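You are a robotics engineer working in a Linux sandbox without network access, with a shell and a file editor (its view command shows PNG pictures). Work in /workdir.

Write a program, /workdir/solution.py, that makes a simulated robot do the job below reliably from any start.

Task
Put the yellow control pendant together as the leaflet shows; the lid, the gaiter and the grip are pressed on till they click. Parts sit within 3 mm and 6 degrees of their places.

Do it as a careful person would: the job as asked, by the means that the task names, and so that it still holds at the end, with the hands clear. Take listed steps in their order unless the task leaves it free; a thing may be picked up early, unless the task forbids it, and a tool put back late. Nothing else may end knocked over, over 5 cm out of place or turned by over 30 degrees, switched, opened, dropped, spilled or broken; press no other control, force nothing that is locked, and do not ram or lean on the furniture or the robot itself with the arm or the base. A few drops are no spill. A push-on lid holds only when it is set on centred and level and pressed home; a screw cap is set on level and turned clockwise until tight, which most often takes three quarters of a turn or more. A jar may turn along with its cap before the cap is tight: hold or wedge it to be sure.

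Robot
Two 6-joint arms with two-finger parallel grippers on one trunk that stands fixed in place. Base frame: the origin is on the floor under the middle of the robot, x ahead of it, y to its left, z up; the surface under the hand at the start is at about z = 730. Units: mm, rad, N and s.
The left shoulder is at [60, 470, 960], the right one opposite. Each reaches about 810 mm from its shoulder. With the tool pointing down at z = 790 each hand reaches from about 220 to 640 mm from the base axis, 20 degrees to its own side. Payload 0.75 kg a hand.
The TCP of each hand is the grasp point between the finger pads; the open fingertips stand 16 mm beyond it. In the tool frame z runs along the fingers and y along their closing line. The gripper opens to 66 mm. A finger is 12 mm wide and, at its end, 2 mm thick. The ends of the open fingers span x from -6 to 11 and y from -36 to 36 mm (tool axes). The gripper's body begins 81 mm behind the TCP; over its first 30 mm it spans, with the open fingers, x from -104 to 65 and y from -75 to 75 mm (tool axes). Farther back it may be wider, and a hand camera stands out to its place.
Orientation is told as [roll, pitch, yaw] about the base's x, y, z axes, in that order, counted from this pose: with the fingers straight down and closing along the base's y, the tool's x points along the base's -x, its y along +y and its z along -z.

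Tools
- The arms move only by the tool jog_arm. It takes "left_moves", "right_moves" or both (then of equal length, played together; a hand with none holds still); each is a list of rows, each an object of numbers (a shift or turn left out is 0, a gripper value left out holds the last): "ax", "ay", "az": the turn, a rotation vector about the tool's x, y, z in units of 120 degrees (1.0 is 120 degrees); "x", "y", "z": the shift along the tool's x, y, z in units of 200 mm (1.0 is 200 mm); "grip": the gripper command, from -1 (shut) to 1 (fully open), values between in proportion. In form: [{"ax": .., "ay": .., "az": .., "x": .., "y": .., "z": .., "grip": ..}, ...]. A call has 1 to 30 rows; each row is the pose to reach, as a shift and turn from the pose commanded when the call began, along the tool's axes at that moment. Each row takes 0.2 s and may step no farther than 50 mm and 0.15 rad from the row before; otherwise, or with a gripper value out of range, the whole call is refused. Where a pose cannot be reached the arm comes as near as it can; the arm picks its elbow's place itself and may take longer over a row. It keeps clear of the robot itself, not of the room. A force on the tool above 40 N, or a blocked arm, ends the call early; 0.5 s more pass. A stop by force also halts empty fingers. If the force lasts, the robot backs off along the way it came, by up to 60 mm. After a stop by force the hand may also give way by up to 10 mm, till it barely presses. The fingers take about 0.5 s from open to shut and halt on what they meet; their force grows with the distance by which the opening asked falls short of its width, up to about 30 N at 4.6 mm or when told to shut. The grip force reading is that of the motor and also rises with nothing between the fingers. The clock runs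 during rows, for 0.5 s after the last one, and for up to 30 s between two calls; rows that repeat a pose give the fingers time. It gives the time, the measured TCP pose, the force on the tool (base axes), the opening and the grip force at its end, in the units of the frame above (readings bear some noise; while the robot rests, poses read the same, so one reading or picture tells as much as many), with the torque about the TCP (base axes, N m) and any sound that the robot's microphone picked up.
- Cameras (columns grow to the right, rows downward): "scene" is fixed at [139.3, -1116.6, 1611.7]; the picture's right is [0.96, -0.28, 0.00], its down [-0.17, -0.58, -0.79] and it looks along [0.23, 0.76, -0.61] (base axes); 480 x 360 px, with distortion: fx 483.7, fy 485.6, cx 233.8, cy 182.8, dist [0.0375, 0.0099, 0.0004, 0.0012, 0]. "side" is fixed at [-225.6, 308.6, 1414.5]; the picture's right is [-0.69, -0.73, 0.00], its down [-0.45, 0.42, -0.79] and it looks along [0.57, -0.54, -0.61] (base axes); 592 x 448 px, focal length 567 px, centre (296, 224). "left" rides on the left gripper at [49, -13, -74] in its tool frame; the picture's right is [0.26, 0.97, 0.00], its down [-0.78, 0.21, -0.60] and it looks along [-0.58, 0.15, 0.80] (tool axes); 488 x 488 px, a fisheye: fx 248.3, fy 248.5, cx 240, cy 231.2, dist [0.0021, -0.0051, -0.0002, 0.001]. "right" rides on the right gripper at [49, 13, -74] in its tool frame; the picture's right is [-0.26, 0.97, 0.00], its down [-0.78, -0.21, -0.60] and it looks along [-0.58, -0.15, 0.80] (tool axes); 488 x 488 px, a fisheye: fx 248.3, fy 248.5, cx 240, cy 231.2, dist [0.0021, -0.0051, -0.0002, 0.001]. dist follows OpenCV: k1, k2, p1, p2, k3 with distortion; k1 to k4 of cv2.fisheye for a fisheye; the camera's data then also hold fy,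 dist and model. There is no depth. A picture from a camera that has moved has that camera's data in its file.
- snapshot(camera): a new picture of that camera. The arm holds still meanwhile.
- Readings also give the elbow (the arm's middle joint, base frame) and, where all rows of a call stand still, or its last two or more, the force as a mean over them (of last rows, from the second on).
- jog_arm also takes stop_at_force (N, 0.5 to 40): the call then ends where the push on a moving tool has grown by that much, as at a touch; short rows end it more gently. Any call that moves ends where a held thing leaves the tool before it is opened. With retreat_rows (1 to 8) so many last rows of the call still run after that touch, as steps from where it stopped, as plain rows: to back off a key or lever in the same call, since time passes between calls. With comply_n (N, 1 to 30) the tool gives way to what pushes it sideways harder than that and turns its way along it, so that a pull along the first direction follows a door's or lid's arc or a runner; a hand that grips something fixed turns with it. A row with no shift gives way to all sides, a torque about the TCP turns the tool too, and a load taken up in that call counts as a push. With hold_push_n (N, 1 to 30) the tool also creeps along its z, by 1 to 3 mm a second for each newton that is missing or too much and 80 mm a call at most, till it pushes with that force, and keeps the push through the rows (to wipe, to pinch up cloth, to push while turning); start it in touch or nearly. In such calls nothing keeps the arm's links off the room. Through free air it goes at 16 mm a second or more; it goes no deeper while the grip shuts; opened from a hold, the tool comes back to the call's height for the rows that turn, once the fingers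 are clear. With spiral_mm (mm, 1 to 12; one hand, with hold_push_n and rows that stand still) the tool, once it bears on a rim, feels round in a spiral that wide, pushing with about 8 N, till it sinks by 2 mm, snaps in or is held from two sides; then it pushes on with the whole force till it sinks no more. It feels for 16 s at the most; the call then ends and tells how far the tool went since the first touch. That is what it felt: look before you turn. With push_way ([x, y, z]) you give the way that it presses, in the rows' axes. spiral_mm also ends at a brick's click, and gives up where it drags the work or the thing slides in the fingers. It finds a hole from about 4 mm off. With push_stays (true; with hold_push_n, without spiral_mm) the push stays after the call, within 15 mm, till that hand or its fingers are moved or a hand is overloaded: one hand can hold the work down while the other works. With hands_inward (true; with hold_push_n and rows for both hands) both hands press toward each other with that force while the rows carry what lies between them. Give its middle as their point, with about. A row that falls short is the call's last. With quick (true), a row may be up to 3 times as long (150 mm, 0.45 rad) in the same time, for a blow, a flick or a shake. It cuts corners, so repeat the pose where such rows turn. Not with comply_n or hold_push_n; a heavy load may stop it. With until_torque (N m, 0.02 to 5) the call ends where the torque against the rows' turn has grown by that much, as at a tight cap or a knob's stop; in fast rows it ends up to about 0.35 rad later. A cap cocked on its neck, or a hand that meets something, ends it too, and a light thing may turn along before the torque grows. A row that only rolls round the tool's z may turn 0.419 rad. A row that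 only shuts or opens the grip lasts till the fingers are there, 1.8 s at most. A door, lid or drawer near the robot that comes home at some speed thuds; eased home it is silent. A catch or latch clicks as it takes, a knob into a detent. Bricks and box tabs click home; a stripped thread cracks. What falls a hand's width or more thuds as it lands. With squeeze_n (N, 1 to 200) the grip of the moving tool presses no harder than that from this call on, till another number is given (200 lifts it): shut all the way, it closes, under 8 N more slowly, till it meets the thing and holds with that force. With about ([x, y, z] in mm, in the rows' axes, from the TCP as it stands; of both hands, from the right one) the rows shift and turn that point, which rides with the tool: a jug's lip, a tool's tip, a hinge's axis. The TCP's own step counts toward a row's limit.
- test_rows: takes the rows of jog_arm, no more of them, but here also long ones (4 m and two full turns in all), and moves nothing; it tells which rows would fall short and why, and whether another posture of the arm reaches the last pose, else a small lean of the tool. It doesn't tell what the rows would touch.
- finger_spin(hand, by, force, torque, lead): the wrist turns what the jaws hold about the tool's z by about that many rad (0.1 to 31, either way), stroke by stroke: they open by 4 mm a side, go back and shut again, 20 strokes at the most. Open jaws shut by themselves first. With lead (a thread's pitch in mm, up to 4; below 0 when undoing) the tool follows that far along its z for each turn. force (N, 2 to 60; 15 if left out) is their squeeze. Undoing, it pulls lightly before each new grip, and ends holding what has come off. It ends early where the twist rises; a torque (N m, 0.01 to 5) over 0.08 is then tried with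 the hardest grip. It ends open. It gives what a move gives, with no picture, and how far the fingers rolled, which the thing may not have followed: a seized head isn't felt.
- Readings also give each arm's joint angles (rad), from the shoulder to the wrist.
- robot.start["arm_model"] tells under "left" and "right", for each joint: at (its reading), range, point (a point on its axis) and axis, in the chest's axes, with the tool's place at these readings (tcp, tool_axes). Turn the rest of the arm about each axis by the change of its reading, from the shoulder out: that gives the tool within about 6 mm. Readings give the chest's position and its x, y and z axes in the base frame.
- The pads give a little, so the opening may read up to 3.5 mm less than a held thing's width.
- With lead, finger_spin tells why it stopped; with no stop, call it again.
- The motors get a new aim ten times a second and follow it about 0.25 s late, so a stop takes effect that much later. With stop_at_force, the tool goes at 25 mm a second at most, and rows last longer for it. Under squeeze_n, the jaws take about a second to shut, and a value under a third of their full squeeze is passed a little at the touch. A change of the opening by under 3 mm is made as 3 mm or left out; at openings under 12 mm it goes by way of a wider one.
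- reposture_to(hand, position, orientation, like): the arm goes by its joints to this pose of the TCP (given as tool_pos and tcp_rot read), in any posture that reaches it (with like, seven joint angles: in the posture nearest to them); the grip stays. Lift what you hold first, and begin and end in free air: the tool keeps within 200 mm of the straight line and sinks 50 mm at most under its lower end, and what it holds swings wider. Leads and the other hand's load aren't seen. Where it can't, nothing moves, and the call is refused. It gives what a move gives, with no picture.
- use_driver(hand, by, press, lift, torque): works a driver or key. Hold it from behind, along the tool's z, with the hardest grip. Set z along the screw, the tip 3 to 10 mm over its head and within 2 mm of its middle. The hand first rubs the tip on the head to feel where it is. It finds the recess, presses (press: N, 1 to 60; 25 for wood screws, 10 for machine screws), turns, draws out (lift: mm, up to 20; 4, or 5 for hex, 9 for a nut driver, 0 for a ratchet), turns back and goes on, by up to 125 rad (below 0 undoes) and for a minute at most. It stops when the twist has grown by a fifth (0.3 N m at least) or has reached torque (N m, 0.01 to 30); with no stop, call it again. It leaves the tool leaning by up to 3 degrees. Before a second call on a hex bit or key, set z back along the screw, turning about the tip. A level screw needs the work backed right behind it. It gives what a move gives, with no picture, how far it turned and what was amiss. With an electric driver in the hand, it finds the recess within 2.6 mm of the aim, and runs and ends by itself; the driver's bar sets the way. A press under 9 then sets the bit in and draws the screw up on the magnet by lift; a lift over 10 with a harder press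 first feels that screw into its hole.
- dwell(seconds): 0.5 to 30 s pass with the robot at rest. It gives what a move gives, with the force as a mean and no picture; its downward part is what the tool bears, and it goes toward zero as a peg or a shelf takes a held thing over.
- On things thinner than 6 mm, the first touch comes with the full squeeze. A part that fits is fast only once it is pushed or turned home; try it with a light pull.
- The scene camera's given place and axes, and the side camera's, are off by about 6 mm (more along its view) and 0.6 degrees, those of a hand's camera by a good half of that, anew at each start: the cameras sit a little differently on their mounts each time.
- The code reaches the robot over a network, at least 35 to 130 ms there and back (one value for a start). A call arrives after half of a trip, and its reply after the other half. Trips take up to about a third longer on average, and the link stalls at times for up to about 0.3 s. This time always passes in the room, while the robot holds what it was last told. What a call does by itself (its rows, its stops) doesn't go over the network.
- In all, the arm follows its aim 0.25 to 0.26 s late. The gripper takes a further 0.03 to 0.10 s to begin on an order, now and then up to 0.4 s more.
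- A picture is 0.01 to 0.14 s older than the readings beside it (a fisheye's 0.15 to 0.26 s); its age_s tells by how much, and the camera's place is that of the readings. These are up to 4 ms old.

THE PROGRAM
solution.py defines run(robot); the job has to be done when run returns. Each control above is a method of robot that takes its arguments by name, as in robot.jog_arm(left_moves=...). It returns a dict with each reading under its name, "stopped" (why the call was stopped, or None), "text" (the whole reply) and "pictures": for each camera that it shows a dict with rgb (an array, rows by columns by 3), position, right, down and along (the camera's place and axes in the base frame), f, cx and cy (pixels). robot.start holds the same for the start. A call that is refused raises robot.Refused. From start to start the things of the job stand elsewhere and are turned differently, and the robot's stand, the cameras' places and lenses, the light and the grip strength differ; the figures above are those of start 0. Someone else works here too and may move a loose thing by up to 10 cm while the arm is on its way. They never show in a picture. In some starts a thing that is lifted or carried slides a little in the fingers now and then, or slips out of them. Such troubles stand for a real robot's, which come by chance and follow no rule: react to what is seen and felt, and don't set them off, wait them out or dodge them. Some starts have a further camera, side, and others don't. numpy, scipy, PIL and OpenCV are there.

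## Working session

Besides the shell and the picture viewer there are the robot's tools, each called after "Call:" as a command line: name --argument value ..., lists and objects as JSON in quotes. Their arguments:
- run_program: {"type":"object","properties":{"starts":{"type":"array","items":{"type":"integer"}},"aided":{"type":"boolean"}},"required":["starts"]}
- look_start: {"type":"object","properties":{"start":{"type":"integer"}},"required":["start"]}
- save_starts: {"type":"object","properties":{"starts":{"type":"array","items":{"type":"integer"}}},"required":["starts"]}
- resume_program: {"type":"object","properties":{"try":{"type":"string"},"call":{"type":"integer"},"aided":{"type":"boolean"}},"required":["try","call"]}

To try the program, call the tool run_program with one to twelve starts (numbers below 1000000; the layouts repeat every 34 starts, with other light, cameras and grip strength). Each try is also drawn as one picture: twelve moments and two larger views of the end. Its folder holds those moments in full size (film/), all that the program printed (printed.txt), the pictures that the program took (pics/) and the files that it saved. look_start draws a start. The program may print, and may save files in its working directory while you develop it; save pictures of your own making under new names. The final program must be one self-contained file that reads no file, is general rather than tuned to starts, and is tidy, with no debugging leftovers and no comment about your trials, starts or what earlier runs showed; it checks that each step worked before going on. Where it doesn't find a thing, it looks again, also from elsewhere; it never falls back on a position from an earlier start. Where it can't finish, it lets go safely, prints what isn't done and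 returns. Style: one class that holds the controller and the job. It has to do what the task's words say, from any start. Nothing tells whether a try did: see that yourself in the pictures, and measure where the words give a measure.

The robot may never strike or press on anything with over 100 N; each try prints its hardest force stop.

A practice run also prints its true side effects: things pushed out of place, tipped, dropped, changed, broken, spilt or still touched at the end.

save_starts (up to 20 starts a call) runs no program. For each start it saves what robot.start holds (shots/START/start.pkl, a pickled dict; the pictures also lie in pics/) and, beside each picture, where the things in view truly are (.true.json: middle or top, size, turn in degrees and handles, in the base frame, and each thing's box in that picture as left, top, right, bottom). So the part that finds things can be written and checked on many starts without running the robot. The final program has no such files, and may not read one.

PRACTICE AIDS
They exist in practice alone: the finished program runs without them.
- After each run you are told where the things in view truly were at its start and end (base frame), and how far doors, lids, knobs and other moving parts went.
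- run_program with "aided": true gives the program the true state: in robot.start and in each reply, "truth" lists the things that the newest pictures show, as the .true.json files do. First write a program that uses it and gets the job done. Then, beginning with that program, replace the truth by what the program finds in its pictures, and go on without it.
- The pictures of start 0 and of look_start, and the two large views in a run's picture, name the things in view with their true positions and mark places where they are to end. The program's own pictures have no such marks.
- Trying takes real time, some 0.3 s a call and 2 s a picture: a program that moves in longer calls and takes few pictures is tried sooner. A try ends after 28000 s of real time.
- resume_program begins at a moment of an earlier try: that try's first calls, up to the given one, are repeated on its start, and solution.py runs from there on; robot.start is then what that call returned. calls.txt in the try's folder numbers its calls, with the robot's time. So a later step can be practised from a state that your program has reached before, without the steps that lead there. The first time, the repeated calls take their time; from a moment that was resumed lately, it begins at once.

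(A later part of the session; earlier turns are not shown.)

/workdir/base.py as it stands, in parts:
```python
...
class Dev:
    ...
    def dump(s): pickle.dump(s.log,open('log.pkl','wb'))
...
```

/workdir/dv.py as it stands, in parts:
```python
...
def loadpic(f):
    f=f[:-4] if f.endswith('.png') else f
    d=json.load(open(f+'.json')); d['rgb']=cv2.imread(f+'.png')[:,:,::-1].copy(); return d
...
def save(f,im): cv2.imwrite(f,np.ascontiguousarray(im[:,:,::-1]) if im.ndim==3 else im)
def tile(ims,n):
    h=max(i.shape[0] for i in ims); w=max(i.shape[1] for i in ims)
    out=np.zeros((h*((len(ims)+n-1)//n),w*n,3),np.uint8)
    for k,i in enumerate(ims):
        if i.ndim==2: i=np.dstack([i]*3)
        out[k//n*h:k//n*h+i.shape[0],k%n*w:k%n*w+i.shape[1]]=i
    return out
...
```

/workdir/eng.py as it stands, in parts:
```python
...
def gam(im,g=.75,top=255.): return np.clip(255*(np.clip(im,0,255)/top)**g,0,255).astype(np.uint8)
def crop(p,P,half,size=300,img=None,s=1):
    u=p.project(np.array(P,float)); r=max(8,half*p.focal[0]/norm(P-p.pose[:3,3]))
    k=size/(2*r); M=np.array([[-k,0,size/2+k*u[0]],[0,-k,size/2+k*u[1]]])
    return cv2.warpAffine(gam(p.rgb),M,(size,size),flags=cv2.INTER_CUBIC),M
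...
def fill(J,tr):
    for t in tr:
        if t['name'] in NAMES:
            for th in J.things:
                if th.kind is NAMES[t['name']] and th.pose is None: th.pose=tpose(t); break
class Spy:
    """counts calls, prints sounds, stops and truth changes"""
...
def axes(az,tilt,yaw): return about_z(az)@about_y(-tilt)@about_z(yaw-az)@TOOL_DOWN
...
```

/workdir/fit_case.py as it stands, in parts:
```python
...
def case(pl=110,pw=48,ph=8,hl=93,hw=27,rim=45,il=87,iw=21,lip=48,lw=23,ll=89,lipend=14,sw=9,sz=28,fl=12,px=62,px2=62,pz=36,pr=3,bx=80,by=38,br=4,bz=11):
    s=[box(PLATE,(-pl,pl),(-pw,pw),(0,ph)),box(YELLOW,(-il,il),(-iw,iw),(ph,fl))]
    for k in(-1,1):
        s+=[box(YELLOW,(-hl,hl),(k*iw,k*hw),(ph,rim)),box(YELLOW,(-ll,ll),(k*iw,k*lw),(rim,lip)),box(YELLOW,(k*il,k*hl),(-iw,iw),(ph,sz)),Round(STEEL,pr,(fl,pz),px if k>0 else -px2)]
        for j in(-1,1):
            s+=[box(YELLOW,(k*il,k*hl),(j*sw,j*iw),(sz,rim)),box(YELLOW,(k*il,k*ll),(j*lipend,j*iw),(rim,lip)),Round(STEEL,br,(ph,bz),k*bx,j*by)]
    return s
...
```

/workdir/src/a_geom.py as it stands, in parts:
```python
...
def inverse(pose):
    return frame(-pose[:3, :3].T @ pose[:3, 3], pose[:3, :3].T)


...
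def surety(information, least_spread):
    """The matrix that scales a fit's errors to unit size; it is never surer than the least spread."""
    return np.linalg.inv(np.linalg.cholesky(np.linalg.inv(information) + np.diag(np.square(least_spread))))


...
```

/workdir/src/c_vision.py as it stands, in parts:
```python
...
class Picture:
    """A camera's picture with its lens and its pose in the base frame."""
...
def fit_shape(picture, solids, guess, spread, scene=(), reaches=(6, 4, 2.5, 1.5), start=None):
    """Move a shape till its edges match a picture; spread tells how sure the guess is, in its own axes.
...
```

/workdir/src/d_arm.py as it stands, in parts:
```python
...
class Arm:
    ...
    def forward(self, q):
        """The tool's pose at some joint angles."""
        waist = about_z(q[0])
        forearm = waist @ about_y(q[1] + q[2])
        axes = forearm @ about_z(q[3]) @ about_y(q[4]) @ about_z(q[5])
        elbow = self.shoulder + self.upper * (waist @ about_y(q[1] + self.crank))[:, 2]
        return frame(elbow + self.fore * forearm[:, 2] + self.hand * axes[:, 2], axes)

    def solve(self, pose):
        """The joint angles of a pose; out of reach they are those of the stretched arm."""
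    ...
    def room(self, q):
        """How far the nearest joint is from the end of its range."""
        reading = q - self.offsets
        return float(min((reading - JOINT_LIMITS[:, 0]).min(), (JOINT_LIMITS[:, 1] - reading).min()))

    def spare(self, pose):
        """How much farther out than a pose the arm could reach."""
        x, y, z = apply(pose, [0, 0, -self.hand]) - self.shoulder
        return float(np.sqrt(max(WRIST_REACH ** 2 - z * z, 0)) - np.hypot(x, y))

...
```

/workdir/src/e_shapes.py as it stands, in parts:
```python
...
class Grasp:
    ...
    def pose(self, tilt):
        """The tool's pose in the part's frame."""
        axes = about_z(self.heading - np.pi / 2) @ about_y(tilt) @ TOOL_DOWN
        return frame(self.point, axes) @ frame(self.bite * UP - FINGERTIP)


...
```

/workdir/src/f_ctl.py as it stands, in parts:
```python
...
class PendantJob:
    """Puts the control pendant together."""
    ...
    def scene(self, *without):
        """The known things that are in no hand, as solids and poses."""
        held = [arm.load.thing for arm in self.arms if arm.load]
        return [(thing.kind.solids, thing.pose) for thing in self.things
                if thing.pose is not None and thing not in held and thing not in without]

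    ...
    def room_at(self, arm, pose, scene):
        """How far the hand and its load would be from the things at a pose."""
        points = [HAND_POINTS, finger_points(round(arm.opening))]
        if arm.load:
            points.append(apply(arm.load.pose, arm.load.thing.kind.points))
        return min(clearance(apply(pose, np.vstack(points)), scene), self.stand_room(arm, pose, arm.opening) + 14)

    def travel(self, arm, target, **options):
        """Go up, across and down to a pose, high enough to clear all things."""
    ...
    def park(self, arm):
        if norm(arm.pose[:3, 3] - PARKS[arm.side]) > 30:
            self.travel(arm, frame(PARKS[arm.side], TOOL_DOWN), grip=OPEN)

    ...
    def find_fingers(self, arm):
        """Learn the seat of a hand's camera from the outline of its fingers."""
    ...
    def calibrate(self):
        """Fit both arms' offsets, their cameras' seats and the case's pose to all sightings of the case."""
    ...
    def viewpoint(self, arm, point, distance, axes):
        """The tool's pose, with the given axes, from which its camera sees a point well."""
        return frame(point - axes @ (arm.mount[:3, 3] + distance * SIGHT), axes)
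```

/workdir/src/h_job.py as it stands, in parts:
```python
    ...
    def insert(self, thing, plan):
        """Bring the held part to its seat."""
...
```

```bash
cd /workdir; cat runs/018_start28/printed.txt | head -150
```

```text
PLAN gasket right 1.2533283620222584 Grasp(point=(70, 0, 2.5), heading=1.5707963267948966, width=54, bite=2, cost=0.23333333333333334, seats=True) 10.000000000000012 None
[289.1] travel right [453.49 -29.16 785.15] 1 24.8
  fit#1 [292.8] pick gasket 0.955 [-0.93 -1.16  0.37 -0.   -0.    0.01] 10.0
[301.2] at grasp [-1.36 -1.08  0.73  0.   -0.    0.  ] [-2.2 -2.2  0.6]
[305.1] closed 26.0 8.3 [-3.67 -1.97 -0.61  0.01 -0.    0.  ] [-0.99 -1.13  0.75]
[306.5] travel right [ 376.87 -141.01  859.56] 2 24.3
   WIDTH 184 right 26.0 -> 52.4 11.0 t 315.6
   WIDTH 185 right 52.4 -> 53.4 10.6 t 318.0
  fit#2 [320.3] load 0.954 [-2.03 -0.38  0.65  2.41  6.3   4.88]
  fit#3 [320.3] work 0.587 [-0.61 -0.73  0.05 -0.32 -1.66 -2.39]
[320.3] hover [ 2.49 -2.81  8.61 -3.85  4.03 13.09]
[323.0]     [-0.13 -0.46  7.74 -1.53  3.25  3.27]
[324.0] down 5 [-0.4  -0.82  5.4  -5.54  5.15  2.9 ] [-1.5  0.   1.1] None 53.4
[324.9] down -1 [-0.45 -0.61  4.3  -5.45  3.22  3.29] [-3.  -3.9  8.9] None 53.4
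[331.1] wiggle 2 [ 0.4  -0.2   1.38 -5.37  1.3   3.7 ] [-1.1 -1.4  5.1] 53.4
[332.0] down -1.5 [ 0.49 -0.13  1.42 -7.36  1.26  3.68] [-2.9 -3.7 10.4] None 53.4
[338.2] wiggle 2 [ 0.55 -0.1   1.28 -5.3  -0.64  4.08] [-1.5 -2.4 12. ] 53.4
[344.4] wiggle 3 [ 0.6  -0.08  1.15 -3.39  1.34  3.73] [-2.2 -3.2  9.4] 53.4
[350.5] wiggle 4 [ 0.59 -0.24  1.42 -7.36  1.26  3.68] [-1.4 -3.3  8.3] 53.4
[356.8] wiggle 5 [-0.2  -0.62  1.42 -7.24 -0.65  2.07] [-2.9 -4.2 10.4] 53.4
[356.8] BLOCKED
  fit#4 [356.8] load 0.888 [  0.42  -0.08  -0.54 -10.81   1.29  -3.92]
[356.8] end [ -0.12  -0.2    0.88  -8.66 -11.46  -1.8 ]
  fit#5 [362.1] work 0.773 [-0.59 -0.16 -0.66  1.56 -0.33 -0.15]
  fit#6 [362.1] placed 0.963 [ 0.59 -0.02 -0.7  -0.01  0.01  0.  ]
   TRUE lid gasket [ 0.  0. 46.] yaw -180.0 tilt 0 [774.0, 778.0]
CHECKPOINT 6 call 201
PLAN lid right 2.2746716456122815 Grasp(point=(36.0, 0, 13.5), heading=0.0, width=28, bite=2, cost=1.0, seats=False) 10.000000000000012 [ 265. -100.  730.]
[362.1] travel right [227.4  -19.41 786.14] 1 30.0
  fit#7 [371.4] pick lid 0.729 [ 1.21 -0.7   1.1  -0.   -0.   -0.01] 10.0
[379.8] at grasp [ 0.01  1.23  1.36 -0.    0.01 -0.  ] [-2.3 -3.9  3.7]
   STOP 209 stopped in row 1 (right hand): the force on the tool passed its limit at 40 N (the readings are from after the stop); the commanded pose is now the measured one
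[380.6] closed 26.0 33.3 [ 0.02  2.07  1.47 -0.    0.    0.  ] [-1.46 -3.81  6.07]
  fit#8 [382.0] load 0.727 [  0.65   1.14   0.75   4.42  -7.75 -14.1 ]
[382.0] travel right [ 251.43 -132.88  777.57] 1 30.0
[390.7] aside [ 0.34  0.76  2.02 -0.   -0.   -0.  ] [-1.7 -4.5  9. ]
PLAN lid right 0.6284690722639024 Grasp(point=(0, 0, 9), heading=-1.5707963267948966, width=54, bite=2.5, cost=0.0, seats=True) 10.000000000000012 None
[394.2] travel right [267.12 -95.51 785.46] 1 24.6
  fit#9 [399.1] pick lid 0.851 [ 0.   -0.37  0.91  0.    0.   -0.  ] 10.0
[410.2] at grasp [-0.03 -0.42 -0.85 -0.    0.    0.  ] [-1.3 -2.   1.4]
[411.5] closed 53.4 33.0 [ 0.8  -0.32 -1.   -0.    0.01  0.  ] [-0.77 -1.55  3.77]
  fit#10 [412.9] load 0.84 [-0.18  0.06  0.59 -2.46 -6.48 -1.16]
[412.9] travel right [ 376.1  -206.94  862.8 ] 2 30.0
  fit#11 [419.3] load 0.831 [ 0.06  0.02  0.08  0.32 -0.64 -0.42]
  fit#12 [419.3] work 0.18 [ 0.05 -0.06  0.1   0.45 -0.33 -1.56]
[419.3] hover [-1.18  0.   12.04 -2.22  7.56  4.4 ]
[422.1]     [-0.73  0.56 12.64  0.81  5.67  5.78]
[424.5]     [-1.02 -0.27 13.45 -1.21  5.6   6.76]
[426.9]     [ 0.38  0.05 12.84  0.73  5.63  6.78]
[427.8] down 8 [ 0.19 -0.23  8.53  0.91  3.77  6.23] [0.7 0.  0.6] None 53.4
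[428.8] down 2 [ 0.06 -0.1   3.    2.04  3.9   4.34] [ 0.5 -1.1  4.2] None 53.4
[429.8] down -1.5 [0.3  0.01 2.5  2.12 1.96 5.71] [-2.1 -2.7 12. ] None 53.4
[435.9] wiggle 2 [0.53 0.22 2.51 2.22 0.01 5.06] [-3.1 -2.5 15.5] 53.4
[442.1] wiggle 3 [ 0.43  0.39  2.71  0.24 -0.04  5.03] [-1.5 -3.2 11.8] 53.4
[448.2] wiggle 4 [0.55 0.51 2.49 3.07 3.94 2.34] [-2.1 -0.7 15.8] 53.4
[454.4] wiggle 5 [ 0.48  0.57  2.83 -1.6  -3.    5.55] [-3.3 -2.7 13.1] 53.4
[454.4] BLOCKED
[455.9] press 5 [ 0.   -0.11 -0.1 ] [-0.41 -2.    1.95] [-0.6 -2.3 17.9] 53.4
[457.5] press 10 [ 0.11 -0.21 -0.09] [-0.5  -4.96  1.92] [-1.2 -1.9 22.1] 53.4
[459.1] press 15 [ 0.11 -0.21 -0.19] [-0.5  -4.96  1.92] [-0.9 -1.6 27. ] 53.4
   SOUND 247 heard: snap
[460.6] press 20 [ 0.   -0.52 -1.51] [-2.09 -2.88 -0.04] [-1.3 -1.5 26.8] 53.6
[462.0] eased [-0.1  -0.22 -1.63] [-2.5 -2.5 11.6]
[462.0] pressed [ 0.28  0.35  1.2  -1.79  1.88  4.68]
  fit#13 [462.0] load 0.853 [ 0.13 -0.01  0.23  1.94  0.89 -1.83]
[462.0] end [ 0.27  0.22  1.43 -0.92 -0.06  2.85]
  fit#14 [467.3] work 0.677 [-0.31  0.23  1.27 -2.81 -1.82  1.81]
  fit#15 [467.3] placed 0.914 [-0.09  0.01  0.26  0.   -0.   -0.  ]
   TRUE pendant lid [ 0.  0. 49.] yaw 0.0 tilt 0 [771.0, 787.0]
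CHECKPOINT 7 call 253
PLAN gaiter right -0.2019308002606539 Grasp(point=(0, 0, 31), heading=0, width=14, bite=3, cost=0.0, seats=True) 10.000000000000012 None
[467.3] travel right [ 295.51 -405.24  803.76] 1 26.5
  fit#16 [473.2] pick gaiter 0.957 [ 0.18  2.61  0.03  0.   -0.    0.04] 10.0
[479.7] at grasp [ 0.53  0.01 -0.07 -0.    0.   -0.  ] [ 1.4 -0.8  1. ]
[481.9] closed 16.8 16.1 [-0.2  -0.43 -1.03  0.   -0.    0.  ] [ 0.56 -0.35  3.53]
   STOP 261 stopped in row 4 (right hand): the held thing left the tool; the commanded pose is now the measured one
   WIDTH 261 right 16.8 -> 2.5 0.1 t 483.2
  fit#17 [483.2] load 0.00142 [-0.01  0.04 -0.    0.59  0.11 -0.06]
[483.2] travel right [ 373.96 -244.25  885.05] 2 30.0
   WIDTH 263 right 2.5 -> 0.0 25.8 t 489.3
  fit#18 [497.5] load 0.0574 [ -0.02  -4.92  -0.37 -59.52   0.34  -0.21]
  fit#19 [497.5] work 0.55 [ 0.39  0.55  0.84 -0.95 -1.57 -1.12]
[497.5] hover [-3.22  5.27 53.76 50.42 30.24  7.38]
[500.1]     [ 0.23 -0.65 54.66 13.69  3.87 -4.08]
[502.5]     [ 0.25 -0.15 54.92  1.17  5.32 -3.01]
[504.0] down 30 [-0.18  0.09 28.77  1.78  5.93 -2.37] [1.1 0.3 0.8] None 0
[505.0] down 25 [ 0.26  0.35 25.46  2.88  4.36 -1.82] [-0.1  0.4  0.6] None 0
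[505.9] down 19.0 [ 2.66  0.51 23.49  3.33 -5.58  0.34] [-0.9 -2.4  8.9] None 0
[512.1] wiggle 2 [ 2.57  0.72 23.29  0.5  -8.45  2.59] [-1.1 -1.7 12. ] 0
[518.2] wiggle 3 [ 2.39  0.7  23.4  -0.35 -8.97  4.59] [ 0.  -1.2 10.4] 0
[524.4] wiggle 4 [ 2.06  0.63 23.29  3.28 -5.59  6.36] [ 1.  -0.6 12.2] 0
[530.5] wiggle 5 [  3.78   0.72  23.32   2.8  -13.86  -2.98] [-1.2  0.2 11.3] 0
[530.5] BLOCKED
[532.3] press 5 [-1.29 -0.02 -0.02] [-5.62 -2.69 -1.92] [-1.3  0.3 13.5] 0
[533.8] press 10 [-1.49 -0.01 -0.12] [-4.39 -2.74 -2.91] [ 0.  -1.5 18.7] 0
[535.4] press 15 [-1.3  -0.   -0.12] [-3.85 -0.76 -4.84] [ 0.6 -0.5 24.2] 0
[536.9] press 20 [-2.19  0.09 -0.22] [-5.92 -2.66 -4.85] [ 1.1  0.1 27.1] 0
[538.5] press 25 [-1.9   0.   -0.21] [-3.65 -1.76 -5.83] [ 0.   0.2 33.3] 0
[540.1] press 30 [-1.89 -0.01 -0.32] [-5.45 -2.63 -6.8 ] [ 0.4 -0.2 37.2] 0
[541.4] eased [-2.2   0.4  -0.02] [-2.  -0.4 10.8]
[541.4] pressed [ 1.29  1.08 23.29  1.69 -6.59  4.36]
  fit#20 [541.4] load 0.00956 [ 0.    0.3   0.02  3.71 -0.07  0.07]
[541.4] end [ 1.43  0.82 23.31 -1.58 -8.36  4.42]
  fit#21 [546.8] work 0.56 [-0.41  0.63  1.32 -0.   -0.32  0.3 ]
  fit#22 [546.8] placed 0.0142 [ 0.26 -0.21 -0.02 -0.   -0.    0.  ]
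   TRUE stick gaiter [138. -94.  13.] yaw -136.0 tilt 114 [710.0, 776.0]
CHECKPOINT 8 call 289
PLAN collar right -0.1403362741167299 Grasp(point=(0, 0, 5.5), heading=0, width=50.5, bite=3.5, cost=0.0, seats=True) 10.000000000000012 None
[546.8] travel right [ 220.53 -227.05  780.16] 1 30.0
  fit#23 [552.3] pick collar 0.756 [ 2.5   0.44 -0.07  0.   -0.    0.11] 10.0
[563.3] at grasp [ 0.65 -0.2  -0.01  0.   -0.01 -0.  ] [-1.6 -2.2  0.9]
[565.6] closed 49.9 12.6 [ 0.4  -0.03 -0.16 -0.   -0.01 -0.  ] [-0.31 -2.18  3.49]
  fit#24 [567.0] load 0.722 [ 0.31 -0.34  0.3   3.78 -8.26 -4.96]
[567.0] travel right [ 375.56 -247.53  858.33] 2 26.7
  fit#25 [582.0] load 0.405 [-0.69 -0.47 -0.41 -3.15 -0.4   1.44]
  fit#26 [582.0] work 0.596 [ 0.05  0.09  1.72  0.79  0.5  -1.22]
[582.0] hover [ 0.65 -0.25 22.71 -6.49  0.97 -4.62]
[584.8]     [ 0.14 -0.58 23.72 -7.98  2.27 -2.99]
[587.1]     [-0.07 -0.28 23.41 -7.96  2.29 -2.98]
[588.3] down 11 [-0.23 -0.18 10.34 -6.18  1.28 -2.34] [ 0.2 -0.1  1.1] None 49.7
[589.2] down 6 [ 0.05  0.24  6.52 -6.11  1.35 -0.26] [0.1 1.2 0.8] None 49.7
[590.2] down 0 [ 0.11  0.37  0.07 -5.95  1.52 -0.13] [0.  0.  1.3] None 49.7
[591.1] down -1.5 [ 0.09  0.28 -1.84 -5.9   1.57 -0.09] [0.3 0.  1.3] None 49.7
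  fit#27 [591.1] load 0.421 [-0.19  0.03 -0.01 -2.44  2.46  1.38]
[591.1] end [-0.06  0.16 -1.84 -9.36  1.63  1.3 ]
  fit#28 [595.3] work 0.591 [-0.55  0.48  0.9  -2.56 -4.28 -4.13]
  fit#29 [595.3] placed 0.705 [-0.01 -0.34 -2.03 -0.02  0.02  0.  ]
   TRUE clamp collar [36.  0. 58.] yaw 173.0 tilt 0 [783.0, 792.0]
CHECKPOINT 9 call 317
PLAN grip right -0.25310204275414405 Grasp(point=(0, 0, 14), heading=0, width=25, bite=6, cost=0.0, seats=True) 0.0 None
[595.3] travel right [ 293.76 -273.97  797.5 ] 2 30.0
  fit#30 [601.9] pick grip 0.955 [ 1.05  0.74 -0.01  0.    0.   -0.  ] 0
[613.0] at grasp [ 0.38  0.43 -0.38  0.   -0.01  0.01] [-0.1  0.7  0.5]
[614.8] closed 22.3 18.2 [ 0.55 -1.   -0.88  0.   -0.01 -0.  ] [ 0.04 -0.22  2.3 ]
  fit#31 [616.1] load 0.926 [ -0.17  -1.68  -0.44 -53.41  -3.92   0.44]
[616.1] travel right [ 373.78 -247.77  866.06] 2 30.0
   WIDTH 329 right 22.3 -> 23.2 21.2 t 621.4
   WIDTH 330 right 23.2 -> 24.2 20.9 t 622.4
  fit#32 [634.2] load 0.934 [ 0.08  0.87  0.45 40.59  5.7  -0.64]
  fit#33 [634.2] work 0.599 [-0.2   0.34  1.29 -0.76  1.81  1.15]
[634.2] hover [  1.09   0.19  18.     4.42 -42.77  -0.76]
[637.0]     [-0.44 -1.18 18.04 -0.07 -8.1  -1.11]
[639.4]     [  0.71  -0.03  18.45   1.98 -10.06  -1.12]
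[641.7]     [  0.41   0.37  19.75   1.98 -10.06  -1.16]
[644.1]     [ -0.3    0.89  18.65   2.05 -10.04  -1.12]
[645.0] down 16 [ -0.31   0.49  15.94   2.07 -10.01  -1.05] [ 0.9 -0.3  0.7] None 24.2
[646.0] down 10.0 [-0.33  0.91 11.32  2.16 -9.96 -0.94] [0.7 0.  0.8] None 24.2
[647.0] down 5.5 [-0.05  1.15  4.99  3.24 -9.87 -0.78] [0.7 0.9 0.9] None 24.2
[647.9] down -1.5 [  0.14   1.66   0.91   7.46 -14.69  -0.61] [-0.3 -0.3  7.1] None 24.2
[649.5] press 5 [ 0.1 -0.  -0.2] [-0. -0. -0.] [-0.3 -0.5 12.1] 24.2
```

View /workdir/runs/018_start28/film.png

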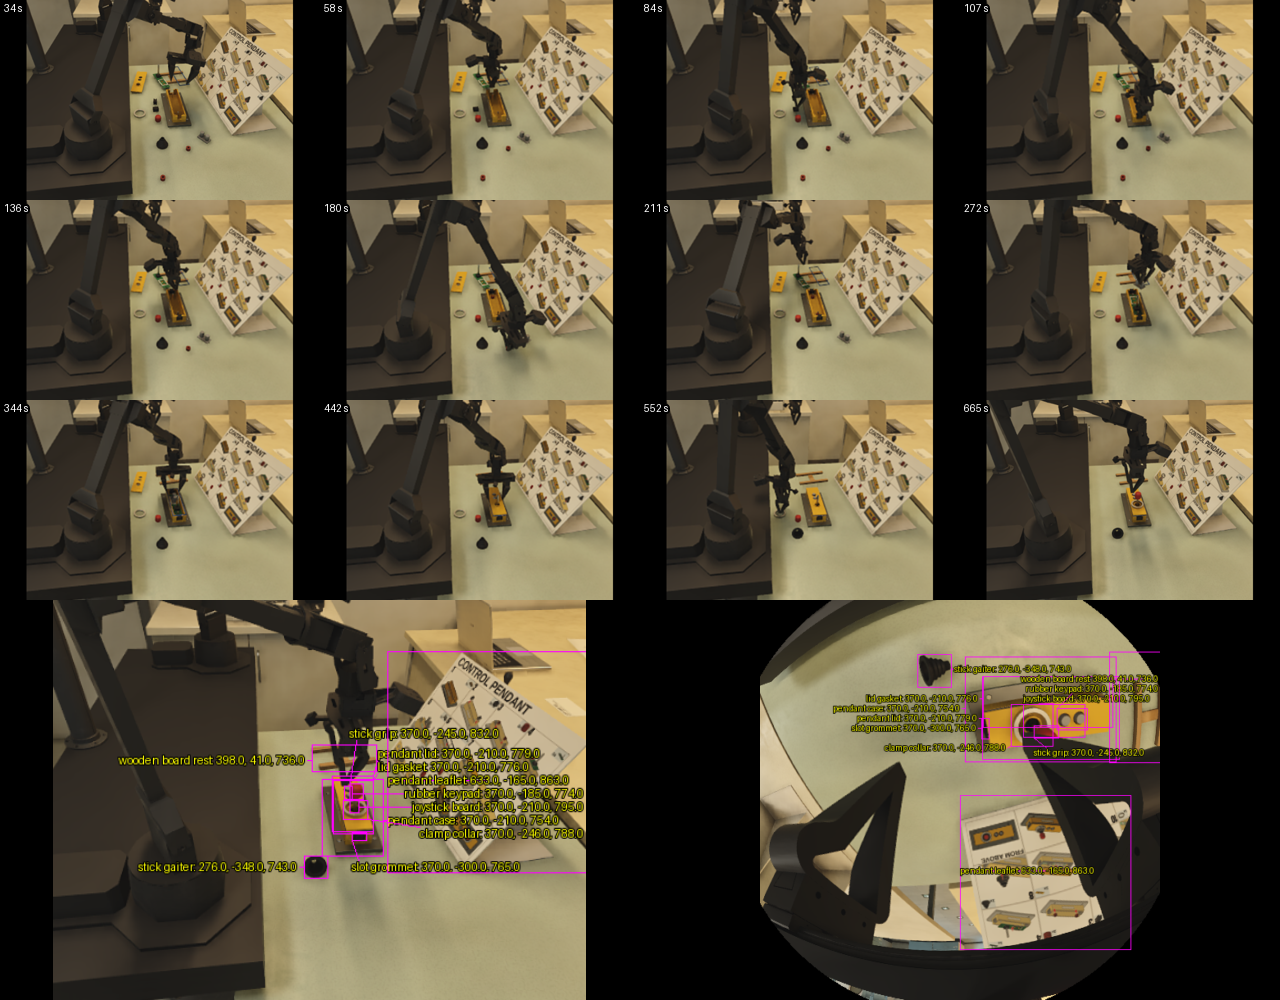

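```bash
cd /workdir; grep -n -A12 "pick gaiter" runs/013_start9/printed.txt | head -40; ls runs/018_start28/pics | tail -45; python - <<'E'
from eng import *
import glob,json
fs=sorted(glob.glob('runs/018_start28/pics/*right.png'))
ims=[]
for f in fs[-12:]:
    print(f)
E
```

```text
135:  fit#41 [644.3] pick gaiter 0.961 [ 5.99  2.39 -0.07 -0.    0.   -0.01] 0
136-[654.5] at grasp [-0.51  0.09  0.04 -0.   -0.    0.  ] [1.1 0.4 0.7]
137-[658.4] closed 12.9 17.3 [-0.06  0.07  0.74 -0.   -0.    0.  ] [-0.97 -0.77  7.82]
138-  fit#42 [659.8] load 0.956 [ 0.1  -0.56 -0.55 -1.97 -2.47  0.01]
139-[659.8] travel right [ 420.   -160.22  887.64] 2 30.0
140-  fit#43 [671.4] load 0.956 [-0.03 -0.01 -0.2   4.75 -0.32 -0.1 ]
141-  fit#44 [671.4] work 0.64 [-0.54 -0.16  2.66 -1.68  1.15 -2.62]
142-[671.4] hover [-0.34 -1.11 52.43 -6.24  6.61  5.59]
143-[674.2]     [-0.24  0.23 54.91 -3.16  2.44  5.57]
144-[676.6]     [-0.15 -0.16 54.21 -3.14  2.49  5.65]
145-  fit#45 [676.6] load 0.946 [-0.03 -0.05 -0.24  3.19  0.12 -0.09]
146-  fit#46 [676.6] work 0.633 [-0.69 -0.26  3.05 -1.48  1.89 -2.09]
147-[676.6] hover [-0.01 -0.28 53.61 -5.4   5.54  5.03]
240_right.png
243_right.json
243_right.png
251_right.json
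251_right.png
261_right.json
261_right.png
270_right.json
270_right.png
275_right.json
275_right.png
292_right.json
292_right.png
297_right.json
297_right.png
299_right.json
299_right.png
306_right.json
306_right.png
313_right.json
313_right.png
331_right.json
331_right.png
335_right.json
335_right.png
338_right.json
338_right.png
347_right.json
347_right.png
354_right.json
354_right.png
361_right.json
361_right.png
365_right.json
365_right.png
367_right.json
367_right.png
377_right.json
377_right.png
385_right.json
385_right.png
398_right.json
398_right.png
402_right.json
402_right.png
runs/018_start28/pics/331_right.png
runs/018_start28/pics/335_right.png
runs/018_start28/pics/338_right.png
runs/018_start28/pics/347_right.png
runs/018_start28/pics/354_right.png
runs/018_start28/pics/361_right.png
runs/018_start28/pics/365_right.png
runs/018_start28/pics/367_right.png
runs/018_start28/pics/377_right.png
runs/018_start28/pics/385_right.png
runs/018_start28/pics/398_right.png
runs/018_start28/pics/402_right.png
```

```bash
cd /workdir; python - <<'E'
from eng import *
ims=[]
for n in (331,335,338,365,367,402):
    p=Picture(dv.loadpic(f'runs/018_start28/pics/{n}_right.png'))
    P=np.array([288,-403,747.]) if n==331 else np.array([276,-348,743.])
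    ims.append(crop(p,P,45,330)[0])
    ims[-1]=gam(ims[-1],.7)
dv.save('v/a.png',dv.tile(ims,3))
E
```

```text
(no output)
```

View /workdir/v/a.png

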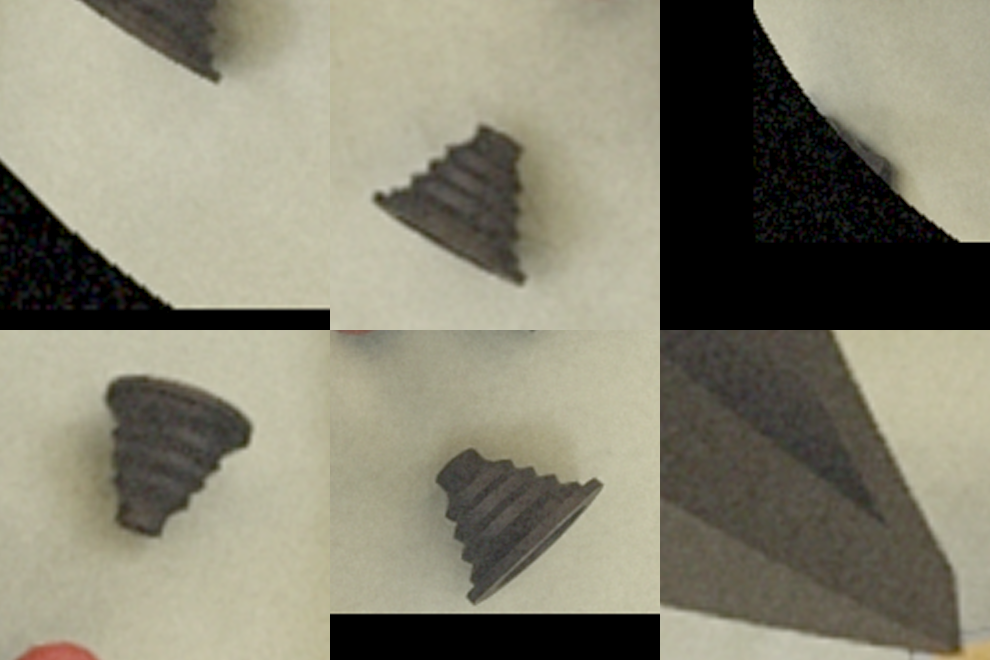

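```bash
cd /workdir
cat > solution.py <<'E'
import sys; sys.path.insert(0,'/workdir')
from eng import *
def run(robot):
    J=PendantJob(Spy(robot)); R,L=J.right,J.left; fill(J,robot.start['truth']); pics=[]
    look=J.look
    def keep(arm):
        p=look(arm); p.side=arm.side; pics.append(p); return p
    J.look=keep
    J.park(L); J.park(R)
    fixed=[Picture(J.robot.snapshot(camera=c)['pictures'][c]) for c in ('scene','side') if c in robot.start['pictures']]
    truth0=robot.start['truth']
    def cal(arm,views):
        for d,tilt,side,yaw in views:
            P=J.case.pose[:3,3]+30*UP; az=np.arctan2(*(P-arm.shoulder)[1::-1])
            for extra in (0,.15,.3):
                T=J.viewpoint(arm,P,d,axes(az+side*(1-extra*2),tilt+extra,az+yaw))
                if arm.spare(T)>0 and arm.room(arm.solve(T))>.03: break
            else: print('skip'); continue
            J.travel(arm,T); p=J.look(arm); n=len(arm.sightings)
            T,a,inf=fit_shape(p,CASE.solids,J.case.pose,(15,15,15,.08,.08,.08),reaches=(24,18,12,8,6,4,2.5,1.5) if n<2 else (8,5,3,1.5))
            print('case',extra,a,gap(J.case.pose,T))
            if a>.35: arm.sightings.append((p.reading,inverse(p.pose)@T,surety(inf,[.15]*3+[.001]*3))); J.calibrate()
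    def survey(arm,spots):
        for x,y in spots:
            P=np.array([x,y,730.]); az=np.arctan2(*(P-arm.shoulder)[1::-1])
            for tilt in np.arange(-.1,.8,.1):
                T=J.viewpoint(arm,P,290,axes(az,tilt,az*.5))
                if arm.spare(T)>10 and arm.room(arm.solve(T))>.05 and J.room_at(arm,T,J.scene())>19: break
            else: print('skip',x,y); continue
            J.travel(arm,T); J.look(arm); print('survey',x,y,tilt)
    J.find_fingers(R)
    cal(R,[(260,0,0,-.7),(220,0,0,.8),(200,.5,0,0),(200,.45,1.5,-1.5),(200,.45,-1.5,1.5),(200,.3,3.1,-2.3)])
    survey(R,[(290,-120),(540,-120),(540,-420),(290,-400)])
    J.park(R); J.find_fingers(L); cal(L,[(330,.5,0,0),(330,.6,0,1.2),(330,.6,0,-1.2)])
    survey(L,[(540,130),(320,110)])
    for p in pics:
        arm=R if p.side=='right' else L; p.rawpose=p.pose; p.pose=arm.forward(p.reading+arm.offsets)@arm.mount
    for p in pics+fixed: p.rgb=p.rgb.astype(np.uint8)
    pickle.dump(dict(pics=[p.__dict__ for p in pics],fixed=[p.__dict__ for p in fixed],case=J.case.pose,truth=truth0,truth1=J.robot.truth,arms=[a.__dict__ for a in J.arms]),open('survey.pkl','wb'))
E
```

```text
(no output)
```

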